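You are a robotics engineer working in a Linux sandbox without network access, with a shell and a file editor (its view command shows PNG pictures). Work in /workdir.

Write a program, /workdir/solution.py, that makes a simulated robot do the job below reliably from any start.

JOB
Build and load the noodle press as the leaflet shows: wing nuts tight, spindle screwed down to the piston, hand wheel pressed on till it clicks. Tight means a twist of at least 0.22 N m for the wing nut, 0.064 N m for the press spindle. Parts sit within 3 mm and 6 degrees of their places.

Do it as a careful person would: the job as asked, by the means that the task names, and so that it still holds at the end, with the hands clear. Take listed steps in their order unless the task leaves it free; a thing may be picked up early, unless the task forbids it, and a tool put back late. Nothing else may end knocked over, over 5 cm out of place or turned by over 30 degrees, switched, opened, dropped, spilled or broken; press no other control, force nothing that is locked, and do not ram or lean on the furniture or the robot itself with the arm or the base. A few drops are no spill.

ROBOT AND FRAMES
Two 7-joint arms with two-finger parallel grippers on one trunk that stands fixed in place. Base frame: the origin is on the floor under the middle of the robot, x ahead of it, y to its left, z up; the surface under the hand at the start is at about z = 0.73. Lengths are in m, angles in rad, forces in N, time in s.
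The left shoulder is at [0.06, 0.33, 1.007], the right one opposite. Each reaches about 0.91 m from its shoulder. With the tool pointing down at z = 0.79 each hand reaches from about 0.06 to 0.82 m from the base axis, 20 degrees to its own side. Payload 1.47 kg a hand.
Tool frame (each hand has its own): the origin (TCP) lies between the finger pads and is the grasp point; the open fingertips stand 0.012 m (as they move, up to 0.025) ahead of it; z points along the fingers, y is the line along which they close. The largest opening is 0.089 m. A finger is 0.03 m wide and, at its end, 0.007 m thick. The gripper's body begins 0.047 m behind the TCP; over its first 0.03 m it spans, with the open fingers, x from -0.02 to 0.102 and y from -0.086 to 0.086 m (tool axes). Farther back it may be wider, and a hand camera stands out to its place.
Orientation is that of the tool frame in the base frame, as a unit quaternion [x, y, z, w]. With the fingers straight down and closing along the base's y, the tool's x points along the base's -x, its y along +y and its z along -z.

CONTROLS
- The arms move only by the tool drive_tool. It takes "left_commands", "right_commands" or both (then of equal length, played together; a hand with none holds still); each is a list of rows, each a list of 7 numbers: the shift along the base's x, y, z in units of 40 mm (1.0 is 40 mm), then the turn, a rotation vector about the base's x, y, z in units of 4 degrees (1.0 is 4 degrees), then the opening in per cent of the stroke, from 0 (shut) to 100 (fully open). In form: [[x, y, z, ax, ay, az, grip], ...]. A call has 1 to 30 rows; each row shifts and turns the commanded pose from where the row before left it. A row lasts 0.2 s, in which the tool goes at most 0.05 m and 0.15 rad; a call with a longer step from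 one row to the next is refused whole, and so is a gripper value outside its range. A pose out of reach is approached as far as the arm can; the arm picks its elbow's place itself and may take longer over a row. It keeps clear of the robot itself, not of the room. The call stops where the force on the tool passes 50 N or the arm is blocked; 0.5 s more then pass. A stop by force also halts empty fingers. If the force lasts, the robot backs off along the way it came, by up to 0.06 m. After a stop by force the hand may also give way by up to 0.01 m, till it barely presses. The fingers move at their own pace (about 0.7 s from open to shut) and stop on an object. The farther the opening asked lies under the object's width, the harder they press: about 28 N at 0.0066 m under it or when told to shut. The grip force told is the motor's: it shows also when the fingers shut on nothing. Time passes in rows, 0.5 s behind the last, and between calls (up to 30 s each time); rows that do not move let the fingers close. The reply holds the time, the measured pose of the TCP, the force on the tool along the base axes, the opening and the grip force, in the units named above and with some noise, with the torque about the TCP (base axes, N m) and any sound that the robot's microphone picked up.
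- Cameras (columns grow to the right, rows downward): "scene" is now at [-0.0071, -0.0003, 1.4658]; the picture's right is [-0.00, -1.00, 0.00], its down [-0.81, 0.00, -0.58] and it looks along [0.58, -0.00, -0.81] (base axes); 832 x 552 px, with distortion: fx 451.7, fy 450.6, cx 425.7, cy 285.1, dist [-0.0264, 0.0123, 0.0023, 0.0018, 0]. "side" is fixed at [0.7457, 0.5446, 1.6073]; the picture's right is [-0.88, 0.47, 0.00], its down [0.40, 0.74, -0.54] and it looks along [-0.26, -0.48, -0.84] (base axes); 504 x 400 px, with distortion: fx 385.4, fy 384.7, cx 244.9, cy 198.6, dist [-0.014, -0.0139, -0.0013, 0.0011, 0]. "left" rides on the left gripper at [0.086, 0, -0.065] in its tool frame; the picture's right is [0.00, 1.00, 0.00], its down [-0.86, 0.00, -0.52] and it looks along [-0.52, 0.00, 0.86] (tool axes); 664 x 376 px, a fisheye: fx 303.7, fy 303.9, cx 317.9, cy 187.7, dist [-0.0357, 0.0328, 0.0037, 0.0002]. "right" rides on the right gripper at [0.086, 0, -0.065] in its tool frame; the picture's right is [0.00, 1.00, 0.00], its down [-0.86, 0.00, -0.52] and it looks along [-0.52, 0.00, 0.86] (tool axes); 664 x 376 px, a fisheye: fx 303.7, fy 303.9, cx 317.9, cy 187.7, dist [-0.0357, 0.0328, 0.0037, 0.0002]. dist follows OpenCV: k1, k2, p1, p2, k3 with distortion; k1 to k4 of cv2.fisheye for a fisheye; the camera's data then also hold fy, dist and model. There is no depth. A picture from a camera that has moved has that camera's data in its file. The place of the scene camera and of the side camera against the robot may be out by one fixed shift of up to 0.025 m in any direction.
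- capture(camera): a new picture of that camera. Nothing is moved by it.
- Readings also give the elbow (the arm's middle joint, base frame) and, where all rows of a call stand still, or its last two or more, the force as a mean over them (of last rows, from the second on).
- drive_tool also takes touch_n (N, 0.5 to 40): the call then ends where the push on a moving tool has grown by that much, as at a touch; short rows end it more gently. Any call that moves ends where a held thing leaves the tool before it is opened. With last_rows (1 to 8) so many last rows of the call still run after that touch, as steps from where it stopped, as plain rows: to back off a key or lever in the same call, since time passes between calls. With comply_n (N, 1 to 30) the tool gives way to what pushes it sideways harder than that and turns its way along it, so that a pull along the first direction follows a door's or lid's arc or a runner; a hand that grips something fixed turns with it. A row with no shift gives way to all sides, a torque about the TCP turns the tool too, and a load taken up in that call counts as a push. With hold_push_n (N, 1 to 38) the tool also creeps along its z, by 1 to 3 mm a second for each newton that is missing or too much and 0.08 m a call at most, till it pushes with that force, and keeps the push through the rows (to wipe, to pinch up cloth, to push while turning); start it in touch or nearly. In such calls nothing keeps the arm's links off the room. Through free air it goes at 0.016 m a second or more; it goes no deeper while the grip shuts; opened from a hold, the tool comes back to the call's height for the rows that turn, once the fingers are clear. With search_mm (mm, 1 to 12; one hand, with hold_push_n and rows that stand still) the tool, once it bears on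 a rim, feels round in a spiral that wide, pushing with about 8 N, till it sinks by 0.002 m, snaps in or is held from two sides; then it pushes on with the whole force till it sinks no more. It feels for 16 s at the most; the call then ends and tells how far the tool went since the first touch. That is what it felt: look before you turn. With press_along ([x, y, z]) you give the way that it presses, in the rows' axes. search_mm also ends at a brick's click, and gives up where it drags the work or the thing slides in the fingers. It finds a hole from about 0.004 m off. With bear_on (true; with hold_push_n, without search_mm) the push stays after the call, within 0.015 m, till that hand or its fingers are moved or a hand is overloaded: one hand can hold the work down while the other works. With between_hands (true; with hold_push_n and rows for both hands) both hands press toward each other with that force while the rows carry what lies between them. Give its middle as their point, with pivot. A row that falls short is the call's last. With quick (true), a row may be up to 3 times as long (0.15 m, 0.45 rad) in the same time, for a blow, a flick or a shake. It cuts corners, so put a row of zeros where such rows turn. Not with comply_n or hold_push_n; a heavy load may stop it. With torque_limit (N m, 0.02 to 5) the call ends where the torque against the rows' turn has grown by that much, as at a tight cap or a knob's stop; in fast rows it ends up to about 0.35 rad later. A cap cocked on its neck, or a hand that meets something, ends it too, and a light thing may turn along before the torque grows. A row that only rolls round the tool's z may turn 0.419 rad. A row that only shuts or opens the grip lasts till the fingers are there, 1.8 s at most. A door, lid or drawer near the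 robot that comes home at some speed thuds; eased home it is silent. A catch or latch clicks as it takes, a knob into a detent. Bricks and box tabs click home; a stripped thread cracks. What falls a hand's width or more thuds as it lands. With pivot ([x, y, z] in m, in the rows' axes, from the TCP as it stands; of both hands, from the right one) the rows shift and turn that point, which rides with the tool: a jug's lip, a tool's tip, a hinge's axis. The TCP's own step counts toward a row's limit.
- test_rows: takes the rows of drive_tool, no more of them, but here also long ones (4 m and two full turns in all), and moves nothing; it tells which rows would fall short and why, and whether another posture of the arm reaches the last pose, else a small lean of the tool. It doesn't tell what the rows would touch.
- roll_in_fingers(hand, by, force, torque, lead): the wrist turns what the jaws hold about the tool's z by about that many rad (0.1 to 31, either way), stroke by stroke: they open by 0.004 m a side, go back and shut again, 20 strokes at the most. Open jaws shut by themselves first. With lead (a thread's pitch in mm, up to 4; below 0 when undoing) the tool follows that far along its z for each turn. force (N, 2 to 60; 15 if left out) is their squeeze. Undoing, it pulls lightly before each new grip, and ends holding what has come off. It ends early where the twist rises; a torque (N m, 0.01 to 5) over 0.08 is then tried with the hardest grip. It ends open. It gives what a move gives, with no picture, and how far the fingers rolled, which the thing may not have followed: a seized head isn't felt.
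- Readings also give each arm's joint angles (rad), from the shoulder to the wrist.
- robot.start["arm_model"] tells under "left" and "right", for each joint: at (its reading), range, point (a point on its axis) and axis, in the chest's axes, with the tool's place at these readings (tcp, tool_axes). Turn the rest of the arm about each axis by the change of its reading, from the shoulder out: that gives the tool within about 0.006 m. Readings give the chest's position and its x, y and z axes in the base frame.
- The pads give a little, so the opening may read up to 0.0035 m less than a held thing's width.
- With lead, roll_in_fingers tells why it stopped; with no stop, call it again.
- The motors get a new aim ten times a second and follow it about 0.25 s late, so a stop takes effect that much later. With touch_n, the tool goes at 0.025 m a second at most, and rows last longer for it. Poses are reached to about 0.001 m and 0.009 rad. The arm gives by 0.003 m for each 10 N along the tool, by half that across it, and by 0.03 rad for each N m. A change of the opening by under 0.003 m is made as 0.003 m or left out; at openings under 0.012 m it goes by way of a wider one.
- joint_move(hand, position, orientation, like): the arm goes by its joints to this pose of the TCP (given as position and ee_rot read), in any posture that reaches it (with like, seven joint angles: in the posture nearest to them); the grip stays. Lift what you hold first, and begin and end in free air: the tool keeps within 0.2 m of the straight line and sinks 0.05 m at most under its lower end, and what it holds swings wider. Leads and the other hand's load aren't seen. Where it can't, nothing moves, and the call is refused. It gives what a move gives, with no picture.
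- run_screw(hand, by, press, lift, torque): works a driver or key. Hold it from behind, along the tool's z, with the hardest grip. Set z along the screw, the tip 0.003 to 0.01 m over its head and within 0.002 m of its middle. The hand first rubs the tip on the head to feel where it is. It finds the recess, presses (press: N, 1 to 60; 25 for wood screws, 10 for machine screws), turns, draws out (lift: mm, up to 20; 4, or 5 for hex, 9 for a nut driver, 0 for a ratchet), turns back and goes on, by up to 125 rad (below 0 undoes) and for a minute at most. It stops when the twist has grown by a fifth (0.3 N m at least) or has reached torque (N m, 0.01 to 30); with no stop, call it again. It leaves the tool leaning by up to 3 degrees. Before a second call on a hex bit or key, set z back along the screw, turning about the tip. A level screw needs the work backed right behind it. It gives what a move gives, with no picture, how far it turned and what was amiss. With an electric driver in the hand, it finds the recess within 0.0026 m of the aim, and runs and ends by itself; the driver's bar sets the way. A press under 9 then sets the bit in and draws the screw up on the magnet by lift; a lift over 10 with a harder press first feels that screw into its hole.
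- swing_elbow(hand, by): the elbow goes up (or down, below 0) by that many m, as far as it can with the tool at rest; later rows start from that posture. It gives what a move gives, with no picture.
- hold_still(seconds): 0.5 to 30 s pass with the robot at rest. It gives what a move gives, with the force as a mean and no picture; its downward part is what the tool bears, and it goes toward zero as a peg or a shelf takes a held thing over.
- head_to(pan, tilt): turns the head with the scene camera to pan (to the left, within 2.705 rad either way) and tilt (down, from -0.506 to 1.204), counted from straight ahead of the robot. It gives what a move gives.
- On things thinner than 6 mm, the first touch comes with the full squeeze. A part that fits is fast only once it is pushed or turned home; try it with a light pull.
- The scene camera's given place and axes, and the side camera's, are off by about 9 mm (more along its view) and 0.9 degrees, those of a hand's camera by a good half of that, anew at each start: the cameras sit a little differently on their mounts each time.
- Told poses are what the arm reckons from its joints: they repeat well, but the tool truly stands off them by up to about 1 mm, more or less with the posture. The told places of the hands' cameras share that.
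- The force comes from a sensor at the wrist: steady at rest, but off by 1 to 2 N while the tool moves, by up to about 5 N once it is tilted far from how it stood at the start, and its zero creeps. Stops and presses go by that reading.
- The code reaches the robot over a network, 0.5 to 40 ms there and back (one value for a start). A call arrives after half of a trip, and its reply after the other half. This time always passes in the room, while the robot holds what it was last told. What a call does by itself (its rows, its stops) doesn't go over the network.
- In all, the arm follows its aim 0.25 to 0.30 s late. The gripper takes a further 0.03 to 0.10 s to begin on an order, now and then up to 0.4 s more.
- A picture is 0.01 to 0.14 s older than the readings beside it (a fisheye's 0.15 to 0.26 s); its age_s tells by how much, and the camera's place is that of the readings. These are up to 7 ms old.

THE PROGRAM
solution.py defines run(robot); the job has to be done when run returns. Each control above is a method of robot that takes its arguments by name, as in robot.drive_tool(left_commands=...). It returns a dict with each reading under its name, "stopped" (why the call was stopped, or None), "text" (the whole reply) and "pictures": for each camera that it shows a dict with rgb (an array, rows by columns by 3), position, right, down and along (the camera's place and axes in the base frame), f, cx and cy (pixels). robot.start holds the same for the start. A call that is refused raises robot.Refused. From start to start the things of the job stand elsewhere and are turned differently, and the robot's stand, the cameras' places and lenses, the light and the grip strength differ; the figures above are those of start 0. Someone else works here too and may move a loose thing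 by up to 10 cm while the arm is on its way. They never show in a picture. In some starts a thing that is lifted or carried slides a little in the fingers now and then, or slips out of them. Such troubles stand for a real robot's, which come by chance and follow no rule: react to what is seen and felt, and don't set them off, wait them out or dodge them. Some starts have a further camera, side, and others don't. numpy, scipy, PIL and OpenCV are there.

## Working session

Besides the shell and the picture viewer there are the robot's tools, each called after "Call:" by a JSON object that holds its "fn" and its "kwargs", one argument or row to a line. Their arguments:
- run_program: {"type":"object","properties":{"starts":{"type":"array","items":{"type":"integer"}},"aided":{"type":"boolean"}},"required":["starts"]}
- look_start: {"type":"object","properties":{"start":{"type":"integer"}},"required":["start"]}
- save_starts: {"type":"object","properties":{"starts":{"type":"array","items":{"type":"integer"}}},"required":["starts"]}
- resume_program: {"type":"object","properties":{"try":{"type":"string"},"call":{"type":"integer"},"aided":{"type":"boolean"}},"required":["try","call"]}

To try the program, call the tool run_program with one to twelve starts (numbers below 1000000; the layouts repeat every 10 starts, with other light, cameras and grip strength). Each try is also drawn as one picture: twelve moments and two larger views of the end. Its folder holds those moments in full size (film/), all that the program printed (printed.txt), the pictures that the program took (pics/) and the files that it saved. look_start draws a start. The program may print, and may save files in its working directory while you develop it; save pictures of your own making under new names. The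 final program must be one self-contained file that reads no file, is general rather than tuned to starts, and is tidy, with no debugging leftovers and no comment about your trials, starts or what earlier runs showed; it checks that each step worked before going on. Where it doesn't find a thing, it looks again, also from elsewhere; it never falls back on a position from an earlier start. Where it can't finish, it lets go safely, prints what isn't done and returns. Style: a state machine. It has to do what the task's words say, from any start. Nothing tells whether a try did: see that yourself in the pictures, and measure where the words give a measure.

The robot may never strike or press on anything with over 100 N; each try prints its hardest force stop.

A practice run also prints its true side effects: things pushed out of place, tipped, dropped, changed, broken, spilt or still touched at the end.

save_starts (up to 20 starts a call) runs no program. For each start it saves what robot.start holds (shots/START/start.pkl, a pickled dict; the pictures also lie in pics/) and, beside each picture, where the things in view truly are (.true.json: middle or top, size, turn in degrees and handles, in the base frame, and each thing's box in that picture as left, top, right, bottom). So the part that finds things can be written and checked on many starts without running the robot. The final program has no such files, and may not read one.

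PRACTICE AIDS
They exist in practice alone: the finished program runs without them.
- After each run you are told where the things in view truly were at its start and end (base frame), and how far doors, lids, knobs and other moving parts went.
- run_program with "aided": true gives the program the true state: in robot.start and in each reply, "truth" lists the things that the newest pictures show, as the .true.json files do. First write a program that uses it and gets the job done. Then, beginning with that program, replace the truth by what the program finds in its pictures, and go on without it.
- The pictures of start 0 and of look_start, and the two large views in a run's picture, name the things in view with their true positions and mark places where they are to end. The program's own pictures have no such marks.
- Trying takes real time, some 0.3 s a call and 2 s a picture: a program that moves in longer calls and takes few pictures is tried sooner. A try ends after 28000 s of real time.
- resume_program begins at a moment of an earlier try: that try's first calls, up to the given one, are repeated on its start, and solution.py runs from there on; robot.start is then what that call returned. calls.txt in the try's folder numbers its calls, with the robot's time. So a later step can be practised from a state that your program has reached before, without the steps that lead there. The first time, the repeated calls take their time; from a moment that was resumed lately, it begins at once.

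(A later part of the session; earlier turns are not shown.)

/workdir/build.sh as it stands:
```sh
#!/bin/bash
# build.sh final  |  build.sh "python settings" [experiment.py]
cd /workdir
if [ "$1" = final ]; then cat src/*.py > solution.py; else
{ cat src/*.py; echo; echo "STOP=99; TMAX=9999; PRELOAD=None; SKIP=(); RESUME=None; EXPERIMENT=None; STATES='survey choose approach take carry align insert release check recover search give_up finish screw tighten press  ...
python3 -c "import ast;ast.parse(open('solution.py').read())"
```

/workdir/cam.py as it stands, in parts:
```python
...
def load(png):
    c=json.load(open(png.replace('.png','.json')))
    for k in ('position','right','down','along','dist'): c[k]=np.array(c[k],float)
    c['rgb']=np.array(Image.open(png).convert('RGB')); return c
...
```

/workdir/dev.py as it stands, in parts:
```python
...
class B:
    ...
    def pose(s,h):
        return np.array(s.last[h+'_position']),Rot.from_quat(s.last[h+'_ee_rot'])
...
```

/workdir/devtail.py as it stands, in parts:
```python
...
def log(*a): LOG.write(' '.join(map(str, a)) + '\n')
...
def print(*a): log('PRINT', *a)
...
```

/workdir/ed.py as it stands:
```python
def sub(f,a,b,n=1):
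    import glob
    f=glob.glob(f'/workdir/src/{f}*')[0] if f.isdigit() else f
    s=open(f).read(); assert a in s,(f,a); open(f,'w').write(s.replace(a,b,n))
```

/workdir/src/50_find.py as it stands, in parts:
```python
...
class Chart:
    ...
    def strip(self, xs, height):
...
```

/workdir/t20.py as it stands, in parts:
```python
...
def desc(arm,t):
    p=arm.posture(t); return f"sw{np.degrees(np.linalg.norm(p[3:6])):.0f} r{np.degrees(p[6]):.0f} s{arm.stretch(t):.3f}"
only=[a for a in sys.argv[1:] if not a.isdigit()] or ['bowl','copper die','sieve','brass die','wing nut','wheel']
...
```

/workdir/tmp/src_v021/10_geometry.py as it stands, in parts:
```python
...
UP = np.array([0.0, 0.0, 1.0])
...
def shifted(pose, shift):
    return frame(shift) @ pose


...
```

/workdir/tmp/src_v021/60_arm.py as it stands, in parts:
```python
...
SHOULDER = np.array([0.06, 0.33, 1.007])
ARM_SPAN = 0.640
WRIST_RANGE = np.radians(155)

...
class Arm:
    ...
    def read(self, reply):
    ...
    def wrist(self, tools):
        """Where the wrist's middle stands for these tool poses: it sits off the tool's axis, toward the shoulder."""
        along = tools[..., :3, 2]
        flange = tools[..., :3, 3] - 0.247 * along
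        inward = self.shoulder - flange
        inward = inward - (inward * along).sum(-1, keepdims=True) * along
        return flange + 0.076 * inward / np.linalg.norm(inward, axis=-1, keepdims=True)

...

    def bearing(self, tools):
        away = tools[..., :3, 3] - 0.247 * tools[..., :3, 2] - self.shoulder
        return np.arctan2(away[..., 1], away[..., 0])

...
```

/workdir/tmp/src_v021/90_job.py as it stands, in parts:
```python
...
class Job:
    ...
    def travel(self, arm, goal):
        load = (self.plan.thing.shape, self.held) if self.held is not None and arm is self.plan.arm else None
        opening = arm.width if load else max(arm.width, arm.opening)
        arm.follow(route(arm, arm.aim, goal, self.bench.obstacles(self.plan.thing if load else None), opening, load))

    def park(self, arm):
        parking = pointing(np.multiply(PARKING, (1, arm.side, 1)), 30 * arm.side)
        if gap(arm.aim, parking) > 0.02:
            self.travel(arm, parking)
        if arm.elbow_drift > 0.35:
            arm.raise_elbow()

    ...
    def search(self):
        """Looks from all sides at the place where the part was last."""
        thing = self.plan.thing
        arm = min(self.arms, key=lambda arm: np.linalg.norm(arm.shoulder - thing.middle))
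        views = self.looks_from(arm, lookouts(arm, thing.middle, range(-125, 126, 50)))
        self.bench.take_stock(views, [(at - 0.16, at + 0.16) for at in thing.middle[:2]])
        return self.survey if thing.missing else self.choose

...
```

```bash
cd /workdir && sed -n '/^carry \[16\] wing nut #567/,$p' runs/021_start38/log.txt | cut -c1-250 | head -50; sed -n '/^carry \[16\] wing nut #518/,/^check/p' runs/021_start38/log.txt | cut -c1-250; python3 -c "
import pickle
d=pickle.load(open('shots/0/start.pkl','rb'))
import pprint; pprint.pprint(d['arm_model']['left'],width=200)"
```

```text
carry [16] wing nut #567
  #568 t1212  l n8  [0.3418, -0.2241, 0.794] F [-0.46, -0.35, -1.13] T [0.04, -0.1, 0.02] w 0.0412 28.1 q [ 28  47  45 -46  34] 
  #569 t1216  l n19  [0.3257, -0.1855, 0.7974] F [-0.37, -0.08, -0.68] T [-0.09, -0.07, 0.07] w 0.0412 27.7 q [ -27  106   71 -175   67] 
  #570 capture
align [16] wing nut #570
    inhand wing nut 0.0015 0.45 d [-1.98 -0.01  0.75] rot [-0.    0.19 -0.  ]
    inhand wing nut 0.008 0.45 d [-2.13 -0.02  0.91] rot [-0.    0.52  0.  ]
insert [16] wing nut #570
  #571 t1217  l n5  [0.3261, -0.1858, 0.7824] F [-0.5, 0.0, -0.8] T [-0.06, -0.06, 0.09] w 0.0412 27.6 q [ -29  112   70 -176   59] stopped in row 3 (left hand): the arm was blocked (forearm on somethin the left forearm leant on something, up to 37 N
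  TROUBLE stopped in row 3 (left hand): the arm was blocked (forearm on something outside); the commanded pose is now the measured one
PRINT wing nut: stopped in row 3 (left hand): the arm was blocked (forearm on something outside); the commanded pose is now the measured one
recover [16] wing nut #571
  #572 t1218  l n3  [0.3261, -0.1858, 0.7823] F [-0.58, 0.03, -0.84] T [-0.06, -0.06, 0.1] w 0.0412 27.5 q [ -29  112   70 -176   59]  the left forearm leant on something, up to 14 N stops so far: 1
divert [16] wing nut #572
carry [16] wing nut #572
  #573 t1220  l n8  [0.3258, -0.1859, 0.8163] F [-0.51, -0.11, -0.98] T [-0.09, -0.07, 0.08] w 0.0412 27.2 q [ -28  106   73 -172   63]  the left forearm leant on something, up to 14 N stops so far: 1
  #574 t1223  l n8  [0.3259, -0.1856, 0.7965] F [-0.41, 0.01, -0.99] T [-0.08, -0.07, 0.09] w 0.0412 27.4 q [ -28  108   71 -174   63]  stops so far: 1
  #575 capture
align [16] wing nut #575
    inhand wing nut 0.0015 0.45 d [-2.38 -0.08  1.22] rot [-0.    1.17 -0.  ]
    inhand wing nut 0.008 0.44 d [-2.75 -0.08  1.57] rot [ 0.    1.81 -0.  ]
insert [16] wing nut #575
  #576 t1224  l n5  [0.3256, -0.1864, 0.7742] F [-0.52, 0.03, -0.76] T [-0.05, -0.06, 0.08] w 0.0412 27.4 q [ -28  110   70 -176   63]  stops so far: 1
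  #577 t1226  l n5 {'touch_n': 3.5} [0.3259, -0.1859, 0.7708] F [-0.6, 0.0, -0.7] T [-0.05, -0.06, 0.1] w 0.0412 27.6 q [ -28  112   69 -175   61]  stops so far: 1
    height wing nut 6.0 drop 6.0 off [-0.11  0.15] calls 2 offset [ 203.08 -149.58   59.91]
release [16] wing nut #577
  #578 t1227  l n3  [0.3258, -0.1859, 0.7709] F [-0.59, 0.15, -0.67] T [-0.05, -0.06, 0.08] w 0.05 0.0 q [ -28  111   69 -175   61]  stops so far: 1
  #579 t1230  l n10  [0.3125, -0.1411, 0.7874] F [-0.61, 0.12, -0.73] T [-0.07, -0.07, 0.09] w 0.05 0.0 q [ -37  108   67 -175   61]  stops so far: 1
check [16] wing nut #579
  #580 capture
    fit wing nut 0.06 d [ 3.19 -0.59  3.71] rot [-0.86 -2.38 -8.92] at [0.3307, -0.1914, 0.7475]
    fit wing nut 0.05 d [ 3.88 -0.87  4.09] rot [ -1.27  -6.3  -10.35] at [0.3314, -0.1917, 0.7479]
    fit wing nut 0.08 d [6.18 2.69 2.44] rot [ -1.68  -0.98 -10.57] at [0.3337, -0.1882, 0.7462]
    fit wing nut 0.02 d [-1.29 -3.54  0.77] rot [-8.39  0.06 10.6 ] at [0.3262, -0.1944, 0.7446]
    fit wing nut 0.04 d [-1.09 -4.74  2.76] rot [-5.06  3.59  6.23] at [0.3264, -0.1956, 0.7465]
  #581 t1233  l n30  [0.3082, 0.0685, 0.9351] F [-0.4, 0.0, -0.7] T [-0.05, -0.07, 0.05] w 0.05 0.1 q [-89  80 103 -81  42]  left hand out of reach, approached as far as the arm can: row 13 (row 13: the arm would meet the robot's body; short by 0.022
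  TROUBLE the arm fell short
PRINT wing nut: the arm fell short
recover [16] wing nut #581
  #582 t1234  l n3  [0.3082, 0.0683, 0.9351] F [-0.5, -0.07, -0.72] T [-0.07, -0.09, 0.07] w 0.0628 0.0 q [-89  80 103 -81  42]  stops so far: 1
  #583 t1235  l n10  [0.3083, 0.0683, 0.9351] F [-0.4, 0.0, -0.7] T [-0.05, -0.08, 0.06] w 0.0628 0.0 q [-89  80 103 -81  42]  left hand out of reach, approached as far as the arm can: row 1 (row 1: the arm would meet the robot's body; short by 0.007
  TROUBLE the arm fell short
PRINT wing nut: the arm fell short
recover [16] wing nut #583
  #584 t1236  l n3  [0.3083, 0.0683, 0.9351] F [-0.53, -0.06, -0.71] T [-0.07, -0.09, 0.07] w 0.0628 0.0 q [-89  80 103 -81  42]  stops so far: 1
  #585 t1237  l n10  [0.3083, 0.0683, 0.9351] F [-0.6, 0.0, -0.8] T [-0.06, -0.1, 0.07] w 0.0628 0.1 q [-89  80 103 -81  42]  left hand out of reach, approached as far as the arm can: row 1 (row 1: the arm would meet the robot's body; short by 0.007 
  TROUBLE the arm fell short
PRINT wing nut: the arm fell short
recover [16] wing nut #585
  #586 t1238  l n3  [0.3083, 0.0683, 0.9351] F [-0.54, 0.0, -0.72] T [-0.08, -0.09, 0.06] w 0.0628 0.1 q [-89  80 103 -81  42]  stops so far: 1
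carry [16] wing nut #518
  #519 t1078  l n8  [0.2978, -0.2038, 0.791] F [-0.28, -0.44, -1.18] T [0.08, -0.07, 0.01] w 0.0416 27.5 q [  48   36   19   -9 -106] 
  #520 t1085  l n30  [0.3267, -0.1845, 0.7932] F [-0.5, -0.14, -0.84] T [-0.08, -0.07, 0.09] w 0.0416 27.6 q [  8  67  51 -11 -52] 
  #521 t1085  l n1  [0.3267, -0.1845, 0.7932] F [-0.53, -0.08, -0.99] T [-0.07, -0.08, 0.09] w 0.0416 27.6 q [  8  67  51 -11 -52] 
  #522 capture
align [16] wing nut #522
    inhand wing nut 0.0015 0.48 d [-2.52 -0.15  1.77] rot [-0.    3.19  0.  ]
    inhand wing nut 0.008 0.48 d [-2.52 -0.15  1.77] rot [-0.   3.2  0. ]
insert [16] wing nut #522
  #523 t1087  l n5  [0.3265, -0.1858, 0.7709] F [-0.41, -0.03, -0.92] T [-0.04, -0.06, 0.07] w 0.0416 27.6 q [ 10  68  49  -9 -53] 
  #524 t1089  l n9 {'touch_n': 3.5} [0.3264, -0.1856, 0.7638] F [-0.4, -0.2, -0.8] T [-0.04, -0.06, 0.08] w 0.0416 27.7 q [ 10  69  49  -9 -52] 
    height wing nut 3.6 drop 3.0 off [-0.12 -0.02] calls 2 offset [ 203.07 -152.02   60.17]
release [16] wing nut #524
  #525 t1091  l n3  [0.3262, -0.1857, 0.7627] F [-0.36, -0.07, -0.57] T [-0.05, -0.06, 0.07] w 0.05 0.1 q [ 10  69  49 -10 -52] 
  #526 t1094  l n10  [0.3143, -0.1421, 0.7849] F [-0.39, -0.17, -0.61] T [-0.07, -0.07, 0.07] w 0.05 0.1 q [  3  64  50 -11 -52] 
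check [16] wing nut #526
{'at': [0.67614, -0.30753, -0.25534, 2.07555, -0.07749, 1.36694, -2.6913],
 'axis': [[0.0, 0.0, -1.0], [0.6258, 0.78, 0.0], [0.236, -0.1894, -0.9531], [0.4178, 0.9053, -0.0764], [-0.8821, 0.4243, 0.2047], [0.4334, 0.9012, -0.0007], [0.0023, -0.0004, 1.0]],
 'point': [[0.06, 0.33, 0.0], [0.06, 0.33, 0.0], [-0.0092, 0.3855, 0.2793], [0.0369, 0.3655, 0.2946], [0.3559, 0.2188, 0.3002], [0.3559, 0.2188, 0.3002], [0.4242, 0.1859, 0.203]],
 'range': [[-3.05433, 3.05433], [-2.02458, 2.05949], [-3.05433, 3.05433], [-0.05236, 3.15905], [-3.05433, 3.05433], [-1.65806, 3.10669], [-3.05433, 3.05433]],
 'slides': [False, False, False, False, False, False, False],
 'tcp': [0.4238, 0.186, 0.0532],
 'tool_axes': [[-1.0, -0.002, 0.0023], [-0.002, 1.0, 0.0004], [-0.0023, 0.0004, -1.0]]}
```

View /workdir/runs/021_start38/film.png

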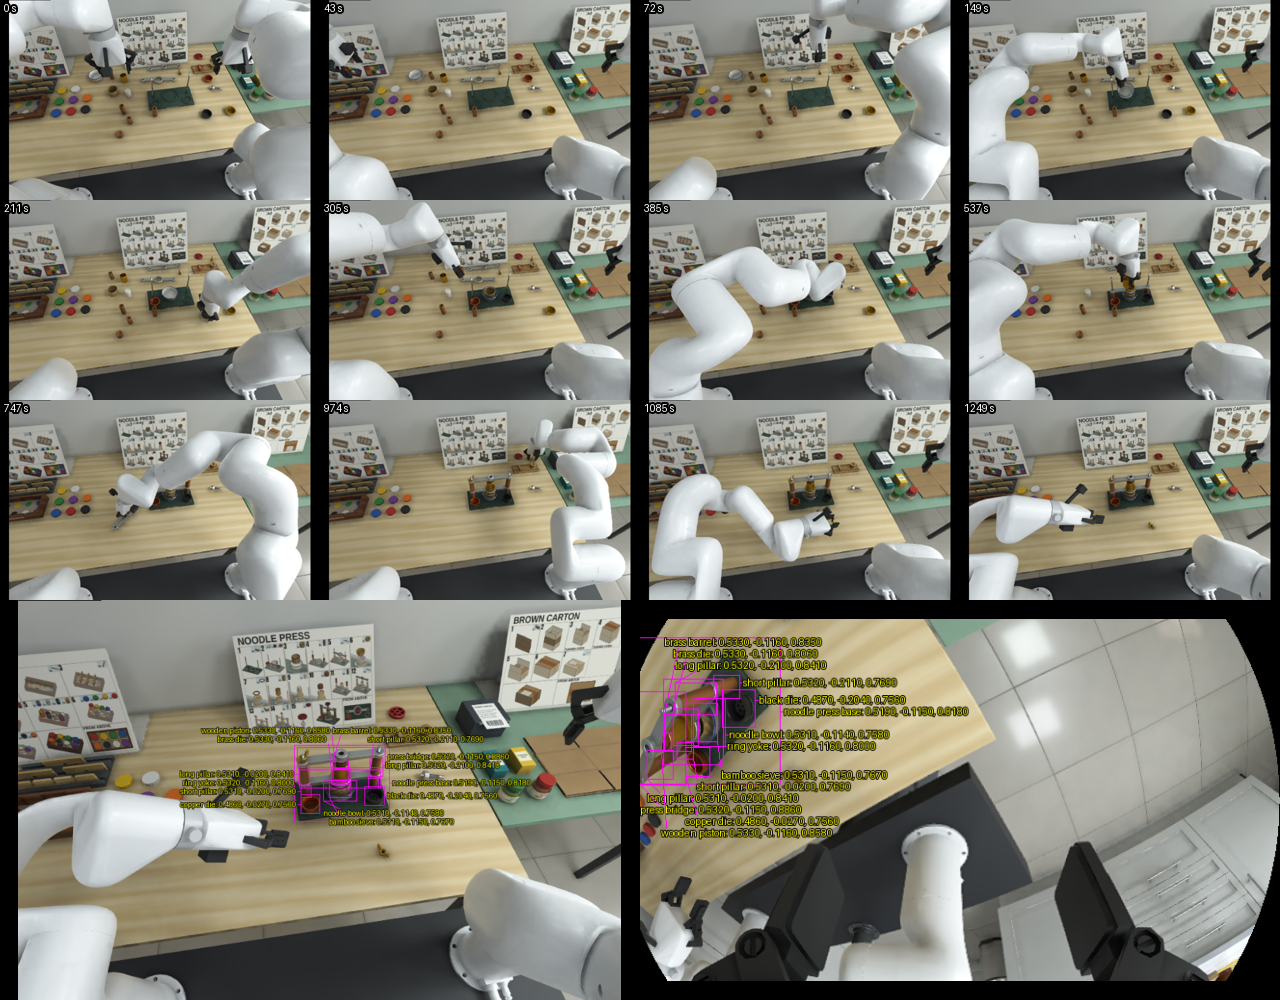

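```bash
cd /workdir && cat > qs.py <<'E'
# qs.py RUNNO... : postures with a large q5
import sys,glob,re
import numpy as np
for no in sys.argv[1:]:
  for f in sorted(glob.glob(f'runs/{no}_*/log.txt')):
    state=plan=''; worst={}
    for l in open(f,errors='ignore'):
        if not l.startswith(' '): state=l.split('#')[0].strip() if '#' in l else state
        if 'PLAN' in l: plan=l.strip()
        g=re.search(r'#(\d+) .* q \[([^\]]*)\]',l)
        if g and l.startswith('  #'):
            q=list(map(int,g[2].split()))
            if abs(q[3])>80 or q[1]>80 or abs(q[2])>110:
                k=plan
                if k not in worst or abs(q[3])>abs(worst[k][0][3]): worst[k]=(q,g[1],state)
    for k,(q,n,s) in worst.items(): print(f.split('/')[1],n,s,q,k.split('PLAN')[-1].split('cost')[0],k.split('|',1)[-1].split('cpu')[0])
E
python3 qs.py 019 020 021
```

```text
019_start21 136 take [4] short pillar [-66, -27, 114, -12, 92]  short pillar F left   sw30 r81 s0.350 | sw30 r52 s0.415 
019_start21 588 survey [17] spindle [146, 54, -131, 46, -15]  wing nut F right   sw0 r84 s0.295 | sw0 r-7 s0.514 
019_start21 613 insert [17] spindle [-23, 12, 50, 100, -128]  spindle P right   sw20 r81 s0.625 | sw60 r44 s0.364 
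019_start22 201 approach [7] brass die [-150, 52, 143, -29, 30]  brass die F right   sw0 r-3 s0.346 | sw0 r4 s0.507 
019_start23 40 survey [0] bowl [151, 50, -134, 41, -11]  
019_start23 46 approach [0] bowl [101, 42, -153, 18, -27]  bowl F left   sw12 r48 s0.349 | sw12 r21 s0.408 
019_start23 70 take [1] copper die [-72, -43, 134, 49, -42]  copper die F left   sw7 r-10 s0.465 | sw7 r116 s0.366 
019_start23 189 approach [6] yoke [-151, 51, 143, -28, 28]  yoke F right   sw0 r-114 s0.619 | sw0 r-35 s0.556 
019_start23 277 take [6] yoke [-79, -43, 131, 45, 70]  yoke F left   sw0 r100 s0.455 | sw0 r36 s0.422 
019_start23 307 take [6] yoke [-73, -48, 122, 53, 69]  yoke F left   sw0 r103 s0.446 | sw0 r36 s0.422 
019_start23 335 search [7] brass die [-116, -44, 113, 40, 49]  brass die F left   sw0 r7 s0.586 | sw0 r-6 s0.388 
019_start23 346 approach [7] brass die [-152, 51, 143, -28, 28]  brass die F left   sw7 r-29 s0.529 | sw7 r-6 s0.352 
019_start24 198 approach [6] yoke [-152, 51, 144, -28, 28]  yoke F right   sw0 r-108 s0.583 | sw0 r-28 s0.430 
019_start25 187 insert [5] short pillar [-111, -38, 151, 73, -81]  short pillar F left   sw30 r7 s0.350 | sw30 r-29 s0.458 
019_start25 191 approach [6] yoke [-150, 52, 143, -29, 30]  yoke F left   sw0 r113 s0.606 | sw0 r40 s0.537 
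019_start25 422 approach [14] bridge [-152, 51, 144, -28, 28]  bridge F left   sw0 r12 s0.371 | sw0 r40 s0.543 
019_start26 89 approach [2] black die [-143, 56, 141, -32, 35]  black die F right   sw7 r-94 s0.285 | sw7 r7 s0.425 
019_start26 111 approach [3] sieve [-146, 54, 142, -30, 32]  sieve F left   sw0 r-4 s0.399 | sw0 r4 s0.555 
019_start26 415 take [15] wing nut [-74, -50, 118, 59, 34]  wing nut F left   sw0 r72 s0.431 | sw0 r-3 s0.531 
019_start26 494 approach [16] wing nut [-151, 51, 144, -28, 26]  wing nut F right   sw0 r43 s0.502 | sw0 r-6 s0.523 
019_start26 651 insert [17] spindle [24, 9, 8, -128, 136]  spindle P right   sw21 r-66 s0.334 | sw60 r-23 s0.353 
019_start27 92 approach [2] black die [-144, 56, 141, -32, 34]  black die F right   sw7 r91 s0.318 | sw7 r3 s0.438 
019_start27 638 insert [17] spindle [18, 13, 14, 110, -132]  spindle P right   sw20 r74 s0.338 | sw60 r42 s0.387 
019_start29 82 search [1] copper die [-129, 66, 140, -40, 45]  copper die F left   sw7 r-17 s0.519 | sw7 r-1 s0.433 
020_start29 120 take [1] copper die [50, 27, 18, 147, -172]  copper die S left   sw59 r-27 s0.394 | sw45 r88 s0.495 
020_start29 173 insert [1] copper die [-92, -51, 114, 65, -42]  copper die F left   sw7 r-15 s0.478 | sw7 r-1 s0.433 
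021_start30 2 survey [0] bowl [-151, 51, 143, -28, 28]  
021_start30 175 check [5] short pillar [-149, 53, 143, -29, 30]  short pillar F left   sw30 r8 s0.511 | sw30 r-18 s0.372 
021_start30 201 approach [7] brass die [-132, 64, 140, -39, 43]  brass die F right   sw0 r1 s0.278 | sw0 r2 s0.474 
021_start30 269 take [10] dough [-21, 81, 47, 23, -84]  dough F left   sw60 r-42 s0.621 | sw60 r-81 s0.326 
021_start30 283 approach [11] piston [-151, 51, 143, -28, 28]  piston F left   sw0 r-4 s0.594 | sw0 r7 s0.429 
021_start30 595 insert [17] spindle [-5, 9, 30, 89, -135]  spindle P right   sw15 r-15 s0.547 | sw67 r73 s0.347 
021_start30 645 approach [18] wheel [113, 39, -160, 13, -20]  wheel F left   sw0 r-0 s0.488 | sw0 r6 s0.458 
021_start31 134 take [4] short pillar [-64, -28, 113, -9, 90]  short pillar F left   sw30 r81 s0.350 | sw30 r52 s0.415 
021_start31 628 insert [17] spindle [-31, 27, 67, 109, -144]  spindle P left   sw19 r-39 s0.604 | sw60 r-40 s0.379 
021_start31 632 approach [17] spindle [-151, 51, 143, -28, 29]  spindle F right   sw2 r-1 s0.565 | sw0 r-1 s0.565 
021_start32 105 insert [1] copper die [-91, -55, 119, 51, 38]  copper die F right   sw7 r-88 s0.340 | sw7 r-68 s0.494 
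021_start32 201 take [6] yoke [-130, -72, 125, 55, 90]  yoke F right   sw0 r-111 s0.609 | sw0 r61 s0.528 
021_start32 220 approach [7] brass die [-152, 51, 144, -28, 28]  brass die F right   sw0 r-3 s0.347 | sw0 r4 s0.507 
021_start33 192 approach [6] yoke [-151, 52, 143, -28, 29]  yoke F right   sw0 r-114 s0.620 | sw0 r-35 s0.556 
021_start34 123 insert [2] black die [-74, -24, 120, 23, 90]  black die F right   sw7 r-87 s0.331 | sw7 r-107 s0.349 
021_start34 639 approach [18] wheel [-136, 56, 142, -31, 6]  wheel F right   sw0 r4 s0.463 | sw0 r-1 s0.434 
021_start35 188 take [5] short pillar [-1, 26, 14, -94, 88]  short pillar F left   sw30 r7 s0.351 | sw30 r-29 s0.459 
021_start35 210 approach [6] yoke [-148, 54, 142, -30, 31]  yoke F left   sw0 r113 s0.606 | sw0 r40 s0.539 
021_start35 415 approach [14] bridge [-151, 51, 143, -28, 28]  bridge F left   sw0 r28 s0.378 | sw0 r41 s0.545 
021_start35 608 take [17] spindle [-54, 16, 64, -87, 119]  spindle P right   sw21 r-53 s0.241 | sw60 r-68 s0.408 
021_start36 18 survey [0] bowl [155, 48, -137, 36, -8]  
021_start36 113 insert [2] black die [-112, -33, 136, 42, -35]  black die F right   sw7 r-94 s0.284 | sw7 r7 s0.424 
021_start36 117 approach [3] sieve [-148, 53, 142, -30, 32]  sieve F left   sw0 r-4 s0.399 | sw0 r5 s0.555 
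021_start36 700 insert [17] spindle [-80, -25, 113, 9, 22]  spindle P right   sw21 r-67 s0.333 | sw60 r-23 s0.351 
021_start37 117 approach [2] black die [-144, 56, 142, -32, 34]  black die F right   sw7 r91 s0.318 | sw7 r3 s0.438 
021_start37 381 take [14] bridge [-132, -69, 138, 41, 9]  bridge S left   sw22 r25 s0.606 | sw22 r101 s0.355 
021_start37 641 insert [17] spindle [13, 14, 20, 103, -127]  spindle P right   sw20 r75 s0.336 | sw60 r42 s0.385 
021_start38 528 check [16] wing nut [-115, -18, 61, -164, 154]  wing nut S left   sw1 r-106 s0.511 | sw67 r-20 s0.375 
021_start38 571 insert [16] wing nut [-29, 112, 70, -176, 59]  wing nut S left   sw5 r5 s0.531 | sw67 r-20 s0.374 
021_start39 94 approach [2] black die [-139, 59, 140, -34, 37]  black die F right   sw7 r95 s0.273 | sw7 r6 s0.415 
021_start39 584 insert [17] spindle [6, 9, 19, 101, -125]  spindle P right   sw20 r-62 s0.503 | sw60 r44 s0.365 
```

```bash
cd /workdir && cat > x_elbow.py <<'E'
def EXPERIMENT(job, state):
    d = pickle.load(open('/workdir/runs/021_start38/dev.pkl', 'rb'))
    L = {l['n']: l for l in d['looks']}
    arm, robot = job.arms[0], job.robot
    def show(tag): log('   ', tag, 'q', np.degrees(arm.joints).round(), 'elbow', arm.reply['left_elbow'], 'pos', arm.pose[:3, 3].round(3).tolist())
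    def swing():
        r = robot.swing_elbow(hand='left', by=0.4); arm.read(r); show('swung'); log(r['text'][-400:])
    job.park(job.arms[1])
    ns = [n for n in L if L[n]['arm'] == 'left' and 545 < n <= 570]
    log(ns)
    for variant in range(2):
        job.park(arm); show('parked')
        for n in ns:
            goal = shifted(L[n]['tool'], 0.09 * UP * (L[n]['tool'][2, 3] < 0.9))
            if n == ns[-1] and variant == 1: swing()
            try: job.travel(arm, goal)
            except Trouble as e: log('T', e)
            show(n)
        swing()
        for k in range(3):
            try: job.park(arm); show('parked'); break
            except (Trouble, robot.Refused) as e: log('T', e); show('stuck'); swing()
E
./build.sh "" x_elbow.py
```

```text
(no output)
```

Call:
{"fn": "run_program", "kwargs": {
  "starts": [38],
  "aided": true
}}

```text
start 38: the program ran to its end; ended at 75 s after 20 calls; force stops 0; side effects: none; picture: runs/022_start38/film.png
truly, at the start (base frame, m): noodle press base middle [0.519, -0.115, 0.818], turned -90.0 degrees; noodle bowl middle [0.754, 0.315, 0.744], turned -147.0 degrees; bamboo sieve middle [0.607, 0.205, 0.749], turned -129.0 degrees; short pillar middle [0.396, 0.113, 0.755], turned 63.0 degrees; long pillar middle [0.422, -0.017, 0.765], turned -105.0 degrees; short pillar middle [0.73, 0.217, 0.755], turned 41.0 degrees; long pillar middle [0.461, 0.145, 0.765], turned -150.0 degrees; ring yoke middle [0.668, -0.066, 0.736], turned -96.0 degrees; press bridge middle [0.768, -0.12, 0.74], turned -90.0 degrees; brass die middle [0.381, -0.416, 0.742], turned -147.0 degrees; copper die middle [0.624, -0.37, 0.742], turned -111.0 degrees; black die middle [0.38, -0.284, 0.742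], turned -61.0 degrees; red seal middle [0.721, -0.345, 0.756], turned -90.0 degrees; brass barrel middle [0.697, 0.141, 0.755], turned -159.0 degrees; rice dough middle [0.575, 0.117, 0.754], turned -26.0 degrees; wooden piston middle [0.333, 0.166, 0.742], turned 52.0 degrees
truly, at the end (base frame, m): noodle press base middle [0.519, -0.115, 0.818], turned -90.0 degrees; noodle bowl middle [0.754, 0.315, 0.744], turned -147.0 degrees; bamboo sieve middle [0.607, 0.205, 0.749], turned -129.0 degrees; short pillar middle [0.396, 0.113, 0.755], turned 63.0 degrees; long pillar middle [0.422, -0.017, 0.765], turned -105.0 degrees; short pillar middle [0.73, 0.217, 0.755], turned 41.0 degrees; long pillar middle [0.461, 0.145, 0.765], turned -150.0 degrees; ring yoke middle [0.668, -0.066, 0.736], turned -96.0 degrees; press bridge middle [0.768, -0.12, 0.74], turned -90.0 degrees; brass die middle [0.381, -0.416, 0.742], turned -147.0 degrees; copper die middle [0.624, -0.37, 0.742], turned -111.0 degrees; black die middle [0.38, -0.284, 0.742], turned -61.0 degrees; red seal middle [0.721, -0.345, 0.756], turned -90.0 degrees; brass barrel middle [0.697, 0.141, 0.755], turned -159.0 degrees; rice dough middle [0.575, 0.117, 0.754], turned -26.0 degrees; wooden piston middle [0.333, 0.166, 0.742], turned 52.0 degrees
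done 0 t 75.4 cpu 1 MB 107
```

```bash
cd /workdir && cut -c1-260 runs/022_start38/log.txt; sed -n '/^search \[16\] wing nut #544/,/^carry/p' runs/021_start38/log.txt | grep -a "^  #" | grep -av capture | cut -c1-200
```

```text
/workdir/runs/022_start38
  #1 t6  r n28  [0.2998, -0.4995, 1.0993] F [0.07, -0.06, -0.01] T [0.0, 0.01, 0.01] w 0.0888 0.0 q [-28 -36  -5  -3  -2] 
[561, 565, 567, 570]
  #2 t13  l n30  [0.3079, 0.475, 1.0968] F [0.1, -0.3, -0.2] T [0.05, 0.01, 0.0] w 0.0888 0.1 q [-22 -37  -6  -3 -11] 
  #3 t15  l n7  [0.2985, 0.5006, 1.1] F [0.06, -0.15, 0.11] T [0.06, 0.0, 0.0] w 0.0888 0.0 q [-26 -36  -6  -4  -1] 
    parked q [-26. -36.  -6. 127.  -4.  89.  -1.] elbow [-0.058, 0.2778, 1.275] pos [0.298, 0.501, 1.1]
  #4 t21  l n29  [0.3338, -0.2213, 0.9171] F [0.2, -0.4, 0.08] T [0.0, -0.01, -0.01] w 0.0888 0.0 q [ 32  35  43 -30  22] 
    561 q [ 32.  35.  43.  87. -30.  66.  22.] elbow [0.2101, 0.1921, 1.2239] pos [0.334, -0.221, 0.917]
  #5 t23  l n9  [0.3411, -0.2226, 0.8487] F [0.1, 0.0, 0.05] T [-0.04, 0.0, -0.01] w 0.0888 0.1 q [ 31  39  41 -36  28] 
    565 q [ 31.  39.  41.  94. -36.  53.  28.] elbow [0.226, 0.1902, 1.211] pos [0.341, -0.223, 0.849]
  #6 t25  l n8  [0.341, -0.2232, 0.8485] F [-0.12, 0.04, 0.19] T [0.01, -0.01, -0.01] w 0.0888 0.2 q [ 31  39  41 -36  28] 
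    567 q [ 31.  39.  41.  95. -36.  52.  28.] elbow [0.226, 0.1912, 1.2109] pos [0.341, -0.223, 0.848]
  #7 t30  l n19  [0.3257, -0.1848, 0.8875] F [-0.29, 0.14, 0.38] T [0.03, -0.01, 0.04] w 0.0888 0.1 q [ 73  36 -22 -24  16] 
    570 q [ 73.  36. -22. 137. -24. -67.  16.] elbow [0.1409, 0.1349, 1.2161] pos [0.326, -0.185, 0.888]
  #8 t31 swing_elbow l n0 {'hand': 'left', 'by': 0.4} [0.3257, -0.1848, 0.8876] F [-0.3, 0.2, 0.0] T [0.0, -0.01, 0.02] w 0.0888 0.0 q [ 62  34 -10 -23   9]  left hand out of reach, approached as far as the arm can: row 1
    swung q [ 62.  34. -10. 138. -23. -65.   9.] elbow [0.164, 0.1521, 1.2221] pos [0.326, -0.185, 0.888]
right_ee_rot: [0.966, -0.259, 0.0, -0.001]
right_contact_force: [0.0, 0.0, -0.2]
right_torque: [0.0, -0.01, 0.01]
right_width: 0.0888
right_finger_force: 0.0
right_joint angles: [-0.482, -0.62, -0.093, 2.21, -0.051, 1.55, -0.031]
right_elbow: [-0.0551, -0.2749, 1.2759]
chest position: [0.0, -0.0, 1.007]
chest axes: [[1.0, 0.0, 0.0], [0.0, 1.0, 0.0], [0.0, 0.0, 1.0]]
head pan, tilt: [-0.159, 0.963]
  #9 t37  l n30  [0.3004, 0.5001, 1.0993] F [-0.04, 0.04, 0.27] T [0.06, 0.02, 0.0] w 0.0888 0.1 q [ -78   -8   38 -175  168] 
  #10 t38  l n2  [0.3004, 0.5001, 1.0993] F [0.06, -0.36, 0.06] T [0.04, 0.01, 0.0] w 0.0888 0.0 q [ -78   -8   38 -175  168] 
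  #11 t44 joint_move l n0 {'hand': 'left', 'position': [0.30014, 0.500035, 1.099755], 'like': [-0.6166700720273032, -0.136, 0.0, 1.777, 0.0, -1.473, -0.09431517340770856], 'orientation': [0.9660865497710548, 0.2582182328069956, 1.0289739228159481e-17, 0.000350
    parked q [-35. -35.   0. 127.  -0.  89.  -5.] elbow [-0.043, 0.258, 1.277] pos [0.3, 0.5, 1.099]
    parked q [-35. -35.   0. 127.  -0.  89.  -5.] elbow [-0.043, 0.258, 1.277] pos [0.3, 0.5, 1.099]
  #12 t50  l n29  [0.3355, -0.2217, 0.9171] F [0.3, -0.46, 0.09] T [0.06, 0.02, -0.01] w 0.0888 0.1 q [ 27  39  52 -36  25] 
    561 q [ 27.  39.  52.  86. -36.  69.  25.] elbow [0.228, 0.197, 1.2141] pos [0.336, -0.222, 0.917]
  #13 t52  l n9  [0.3416, -0.223, 0.8484] F [0.05, -0.23, 0.14] T [0.04, 0.0, 0.0] w 0.0888 0.0 q [ 27  42  47 -41  31] 
    565 q [ 27.  42.  47.  93. -41.  56.  31.] elbow [0.2399, 0.1949, 1.2011] pos [0.342, -0.223, 0.848]
  #14 t54  l n8  [0.3421, -0.2234, 0.8483] F [0.05, -0.1, 0.07] T [0.02, 0.04, -0.01] w 0.0888 0.0 q [ 27  42  47 -41  31] 
    567 q [ 27.  42.  47.  94. -41.  55.  31.] elbow [0.241, 0.196, 1.2021] pos [0.342, -0.223, 0.848]
  #15 t56 swing_elbow l n0 {'hand': 'left', 'by': 0.4} [0.3417, -0.2232, 0.8485] F [-0.5, -0.2, 0.0] T [0.02, -0.06, 0.01] w 0.0888 0.0 q [ 47  33  21 -19  18]  left hand out of reach, approached as far as the arm can: row 1
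    swung q [ 47.  33.  21.  96. -19.  48.  18.] elbow [0.1847, 0.1708, 1.226] pos [0.342, -0.223, 0.848]
ee_rot: [0.966, -0.259, 0.0, -0.001]
right_contact_force: [-0.2, -0.2, -0.3]
right_torque: [0.04, -0.03, 0.0]
right_width: 0.0888
right_finger_force: 0.0
right_joint angles: [-0.482, -0.621, -0.091, 2.21, -0.051, 1.55, -0.031]
right_elbow: [-0.056, -0.2749, 1.2761]
chest position: [-0.0001, -0.0, 1.007]
chest axes: [[1.0, 0.0, 0.0], [0.0, 1.0, 0.0], [0.0, 0.0, 1.0]]
head pan, tilt: [-0.159, 0.963]
  #16 t60  l n19  [0.3267, -0.185, 0.8871] F [-0.06, -0.04, 0.41] T [0.06, 0.01, 0.0] w 0.0888 0.1 q [ 45  34  10 -20  -3] 
    570 q [ 45.  34.  10. 139. -20. -62.  -3.] elbow [0.2, 0.178, 1.2219] pos [0.327, -0.185, 0.887]
  #17 t61 swing_elbow l n0 {'hand': 'left', 'by': 0.4} [0.3267, -0.185, 0.8871] F [-0.1, -0.2, 0.3] T [0.05, 0.01, 0.02] w 0.0888 0.2 q [ 45  34  10 -20  -3]  left hand out of reach, approached as far as the arm can: row 1
    swung q [ 45.  34.  10. 139. -20. -62.  -3.] elbow [0.2, 0.178, 1.2219] pos [0.327, -0.185, 0.887]
ht_ee_rot: [0.966, -0.259, 0.0, -0.001]
right_contact_force: [0.0, -0.2, -0.2]
right_torque: [0.03, -0.01, 0.01]
right_width: 0.0888
right_finger_force: 0.0
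right_joint angles: [-0.482, -0.621, -0.091, 2.211, -0.051, 1.55, -0.031]
right_elbow: [-0.056, -0.2749, 1.2761]
chest position: [0.0, -0.0, 1.007]
chest axes: [[1.0, 0.0, 0.0], [0.0, 1.0, 0.0], [0.0, 0.0, 1.0]]
head pan, tilt: [-0.159, 0.963]
  #18 t67  l n30  [0.301, 0.4997, 1.0994] F [-0.08, -0.14, 0.22] T [0.07, -0.03, 0.0] w 0.0888 0.2 q [ -78   -8   38 -175  169] 
  #19 t68  l n2  [0.301, 0.4997, 1.0993] F [-0.12, -0.49, 0.11] T [0.09, -0.04, 0.0] w 0.0888 0.1 q [ -78   -8   37 -175  169] 
  #20 t75 joint_move l n0 {'hand': 'left', 'position': [0.30035, 0.499895, 1.099755], 'like': [-0.6162162290880077, -0.131, 0.0, 1.775, 0.0, -1.475, -0.09386132901192301], 'orientation': [0.9660863127042143, 0.2582181701969366, -0.0003501387499029454, 0.000700
    parked q [-35. -35.  -0. 126.   0.  89.  -5.] elbow [-0.043, 0.2582, 1.2771] pos [0.3, 0.5, 1.1]
  #545 t1160  l n28  [0.2995, 0.4997, 1.0995] F [-0.58, -0.14, -0.74] T [0.07, -0.1, 0.01] w 0.0888 0.1 q [-37 -35   1   1  -6] 
  #546 t1164  r n17  [0.3217, -0.2489, 0.9797] F [0.69, 0.52, -0.72] T [-0.04, 0.07, -0.01] w 0.0884 0.0 q [-20 -47  29  21  95] 
  #548 t1167  r n14  [0.3624, -0.2378, 0.9798] F [0.48, 0.05, -0.67] T [0.0, 0.05, -0.01] w 0.0884 0.0 q [-10 -34  23  13  54] 
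  #550 t1171  r n14  [0.3806, -0.1995, 0.9796] F [0.54, 0.3, -0.65] T [-0.04, 0.05, -0.01] w 0.0884 0.0 q [  1 -26  19   9  14] 
  #552 t1174  r n15  [0.3614, -0.1606, 0.9798] F [0.52, 0.08, -0.67] T [0.0, 0.04, 0.0] w 0.0884 0.2 q [ 13 -25  14   6 -27] 
  #554 t1178  r n14  [0.3211, -0.1506, 0.9799] F [0.56, 0.22, -0.68] T [-0.02, 0.05, -0.02] w 0.0884 0.1 q [ 25 -31   8   4 -70] 
  #556 t1181  r n14  [0.2867, -0.1752, 0.9795] F [0.55, 0.02, -0.68] T [-0.01, 0.05, -0.01] w 0.0884 0.0 q [  37  -41   -2   -1 -115] 
  #558 t1194  r n30  [0.3006, -0.5003, 1.0995] F [0.57, -0.04, -0.62] T [-0.04, 0.06, -0.01] w 0.0884 0.1 q [-30 -35  -3  -2  -3] 
  #559 t1196  r n3  [0.3005, -0.5002, 1.0994] F [0.58, 0.32, -0.62] T [-0.03, 0.05, -0.01] w 0.0884 0.1 q [-30 -35  -3  -2  -3] 
  #560 t1202  l n29  [0.3349, -0.2221, 0.8277] F [-0.43, -0.54, -0.97] T [0.06, -0.12, 0.02] w 0.0628 0.1 q [ 29  45  47 -42  29] 
  #562 t1204  l n5  [0.3361, -0.2196, 0.804] F [-0.35, -0.57, -0.76] T [0.06, -0.1, 0.02] w 0.0628 0.0 q [ 28  45  45 -45  33] 
  #563 t1206  l n11 {'touch_n': 3.5} [0.3417, -0.224, 0.7585] F [-0.4, -0.3, -0.7] T [0.05, -0.09, 0.03] w 0.0628 0.1 q [ 30  50  41 -48  35] 
  #564 t1208  l n4  [0.3417, -0.2238, 0.7585] F [-0.43, -0.22, -0.85] T [0.04, -0.08, 0.02] w 0.0628 0.0 q [ 30  50  41 -48  35] 
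  #566 t1210  l n3  [0.3416, -0.2238, 0.7585] F [-0.47, -0.31, -0.75] T [0.07, -0.09, 0.03] w 0.0412 28.0 q [ 30  50  41 -48  35] 
```

```bash
cd /workdir && cat > /tmp/e1.py <<'E'
from ed import sub
sub('60','''ARM_SPAN = 0.640
''','''UPPER_ARM, FOREARM, ARM_SPAN = 0.298, 0.351, 0.640
''')
sub('60','''    def bearing(self, tools):''','''    def bend(self, tools):
        """How well the tool, on its swing from straight down, stays out of line with the forearm: there the wrist may flip."""
        away, along = self.wrist(tools) - self.shoulder, tools[..., :3, 2]
        span, ahead = np.linalg.norm(away, axis=-1), away[..., :2] @ (1, 1j)
        dip = np.arccos(np.clip((span ** 2 + FOREARM ** 2 - UPPER_ARM ** 2) / (2 * span * FOREARM), -1, 1)) - np.arcsin(away[..., 2] / span)
        level = along[..., :2] @ (1, 1j) * np.abs(ahead) / ahead
        return np.hypot(np.maximum(-level.real * np.sin(dip) - along[..., 2] * np.cos(dip), 0), level.imag)

    def bearing(self, tools):''')
E
PYTHONPATH=$PYTHONPATH:/workdir python3 /tmp/e1.py; sed -i 's/ s{arm.stretch(t):.3f}"/ s{arm.stretch(t):.3f} b{arm.bend(t):.2f}"/' t9.py t20.py devtail.py; export OMP_NUM_THREADS=1 OPENBLAS_NUM_THREADS=1; (timeout 550 python3 t9.py 0 1 2 3 4 > tmp/o1 2>&1 & timeout 550 python3 t9.py 5 6 7 8 9 > tmp/o2 2>&1; wait); cat tmp/o1 tmp/o2 > tmp/plans_before; grep -E "b0\.[0-3]|NONE" tmp/plans_before
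```

```text
0 short pillar F l 1.5 (0.1 0.2 1.2) w25 lean -30/-0 tip [ 0.  0. 27.] drop 3 | sw30 r-29 s0.463 b0.37 | sw30 r-109 s0.364 b0.85 7s
0 short pillar F l 1.5 (0.1 0.2 1.2) w25 lean -30/-0 tip [ 0.  0. 27.] drop 3 | sw30 r8 s0.511 b0.34 | sw30 r-19 s0.371 b0.19 4s
0 bridge       S r 2.5 (2.0 0.2 0.3) w32 lean -0/22 tip [ 0. 10. 19.] drop 0 | sw22 r-27 s0.618 b0.78 | sw22 r-21 s0.437 b0.39 2s
1 short pillar F r 2.0 (0.1 0.4 1.5) w25 lean -30/-0 tip [ 0.  0. 15.] drop 18 | sw30 r20 s0.459 b0.28 | sw30 r-47 s0.394 b0.44 14s
2 spindle      P r 2.2 (0.9 1.0 0.3) w28 lean -38/-0 tip [-6.  0. 48.] drop 0 | sw46 r-73 s0.478 b0.84 | sw37 r6 s0.358 b0.30 1s
3 short pillar F l 1.6 (0.1 0.2 1.2) w25 lean -30/-0 tip [ 0.  0. 27.] drop 3 | sw30 r-37 s0.357 b0.32 | sw30 r-106 s0.330 b0.82 3s
3 short pillar F l 1.5 (0.1 0.2 1.2) w25 lean -30/-0 tip [ 0.  0. 27.] drop 3 | sw30 r22 s0.507 b0.40 | sw30 r-36 s0.350 b0.32 4s
4 short pillar F r 1.5 (0.1 0.2 1.2) w25 lean -30/-0 tip [ 0.  0. 27.] drop 3 | sw30 r62 s0.446 b0.61 | sw30 r26 s0.353 b0.24 8s
4 short pillar F l 1.9 (0.1 0.2 1.6) w25 lean -30/-0 tip [ 0.  0. 15.] drop 18 | sw30 r7 s0.474 b0.24 | sw30 r-48 s0.361 b0.42 4s
5 short pillar F l 1.6 (0.1 0.2 1.2) w25 lean -30/-0 tip [ 0.  0. 27.] drop 3 | sw30 r5 s0.400 b0.12 | sw30 r-70 s0.371 b0.62 8s
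5 short pillar F l 1.6 (0.1 0.2 1.3) w25 lean -30/-0 tip [ 0.  0. 27.] drop 3 | sw30 r-13 s0.351 b0.11 | sw30 r-29 s0.458 b0.38 9s
5 seal         S r 2.0 (0.9 0.5 0.6) w40 lean -0/22 tip [ 0.  0. -6.] drop 14 | sw22 r-44 s0.606 b0.80 | sw22 r-6 s0.369 b0.16 0s
5 spindle      P r 1.6 (0.5 0.3 0.7) w28 lean 60/-0 tip [-7. -0. 54.] drop 0 | sw22 r-53 s0.240 b0.35 | sw60 r-68 s0.408 b1.00 0s
6 short pillar F r 1.8 (0.1 0.2 1.5) w25 lean -30/-0 tip [ 0.  0. 15.] drop 18 | sw30 r35 s0.353 b0.29 | sw30 r-46 s0.402 b0.44 13s
6 bridge       S r 2.4 (2.0 0.2 0.2) w32 lean -0/22 tip [ 0. 10. 19.] drop 0 | sw22 r-27 s0.618 b0.78 | sw22 r-8 s0.363 b0.23 0s
6 spindle      P r 1.4 (0.5 0.2 0.7) w28 lean -60/-0 tip [ 7. -0. 60.] drop 0 | sw20 r-70 s0.317 b0.73 | sw60 r-23 s0.353 b0.28 0s
7 short pillar F l 1.8 (0.1 0.2 1.6) w25 lean -30/-0 tip [ 0.  0. 15.] drop 18 | sw30 r57 s0.479 b0.60 | sw30 r33 s0.449 b0.38 6s
```

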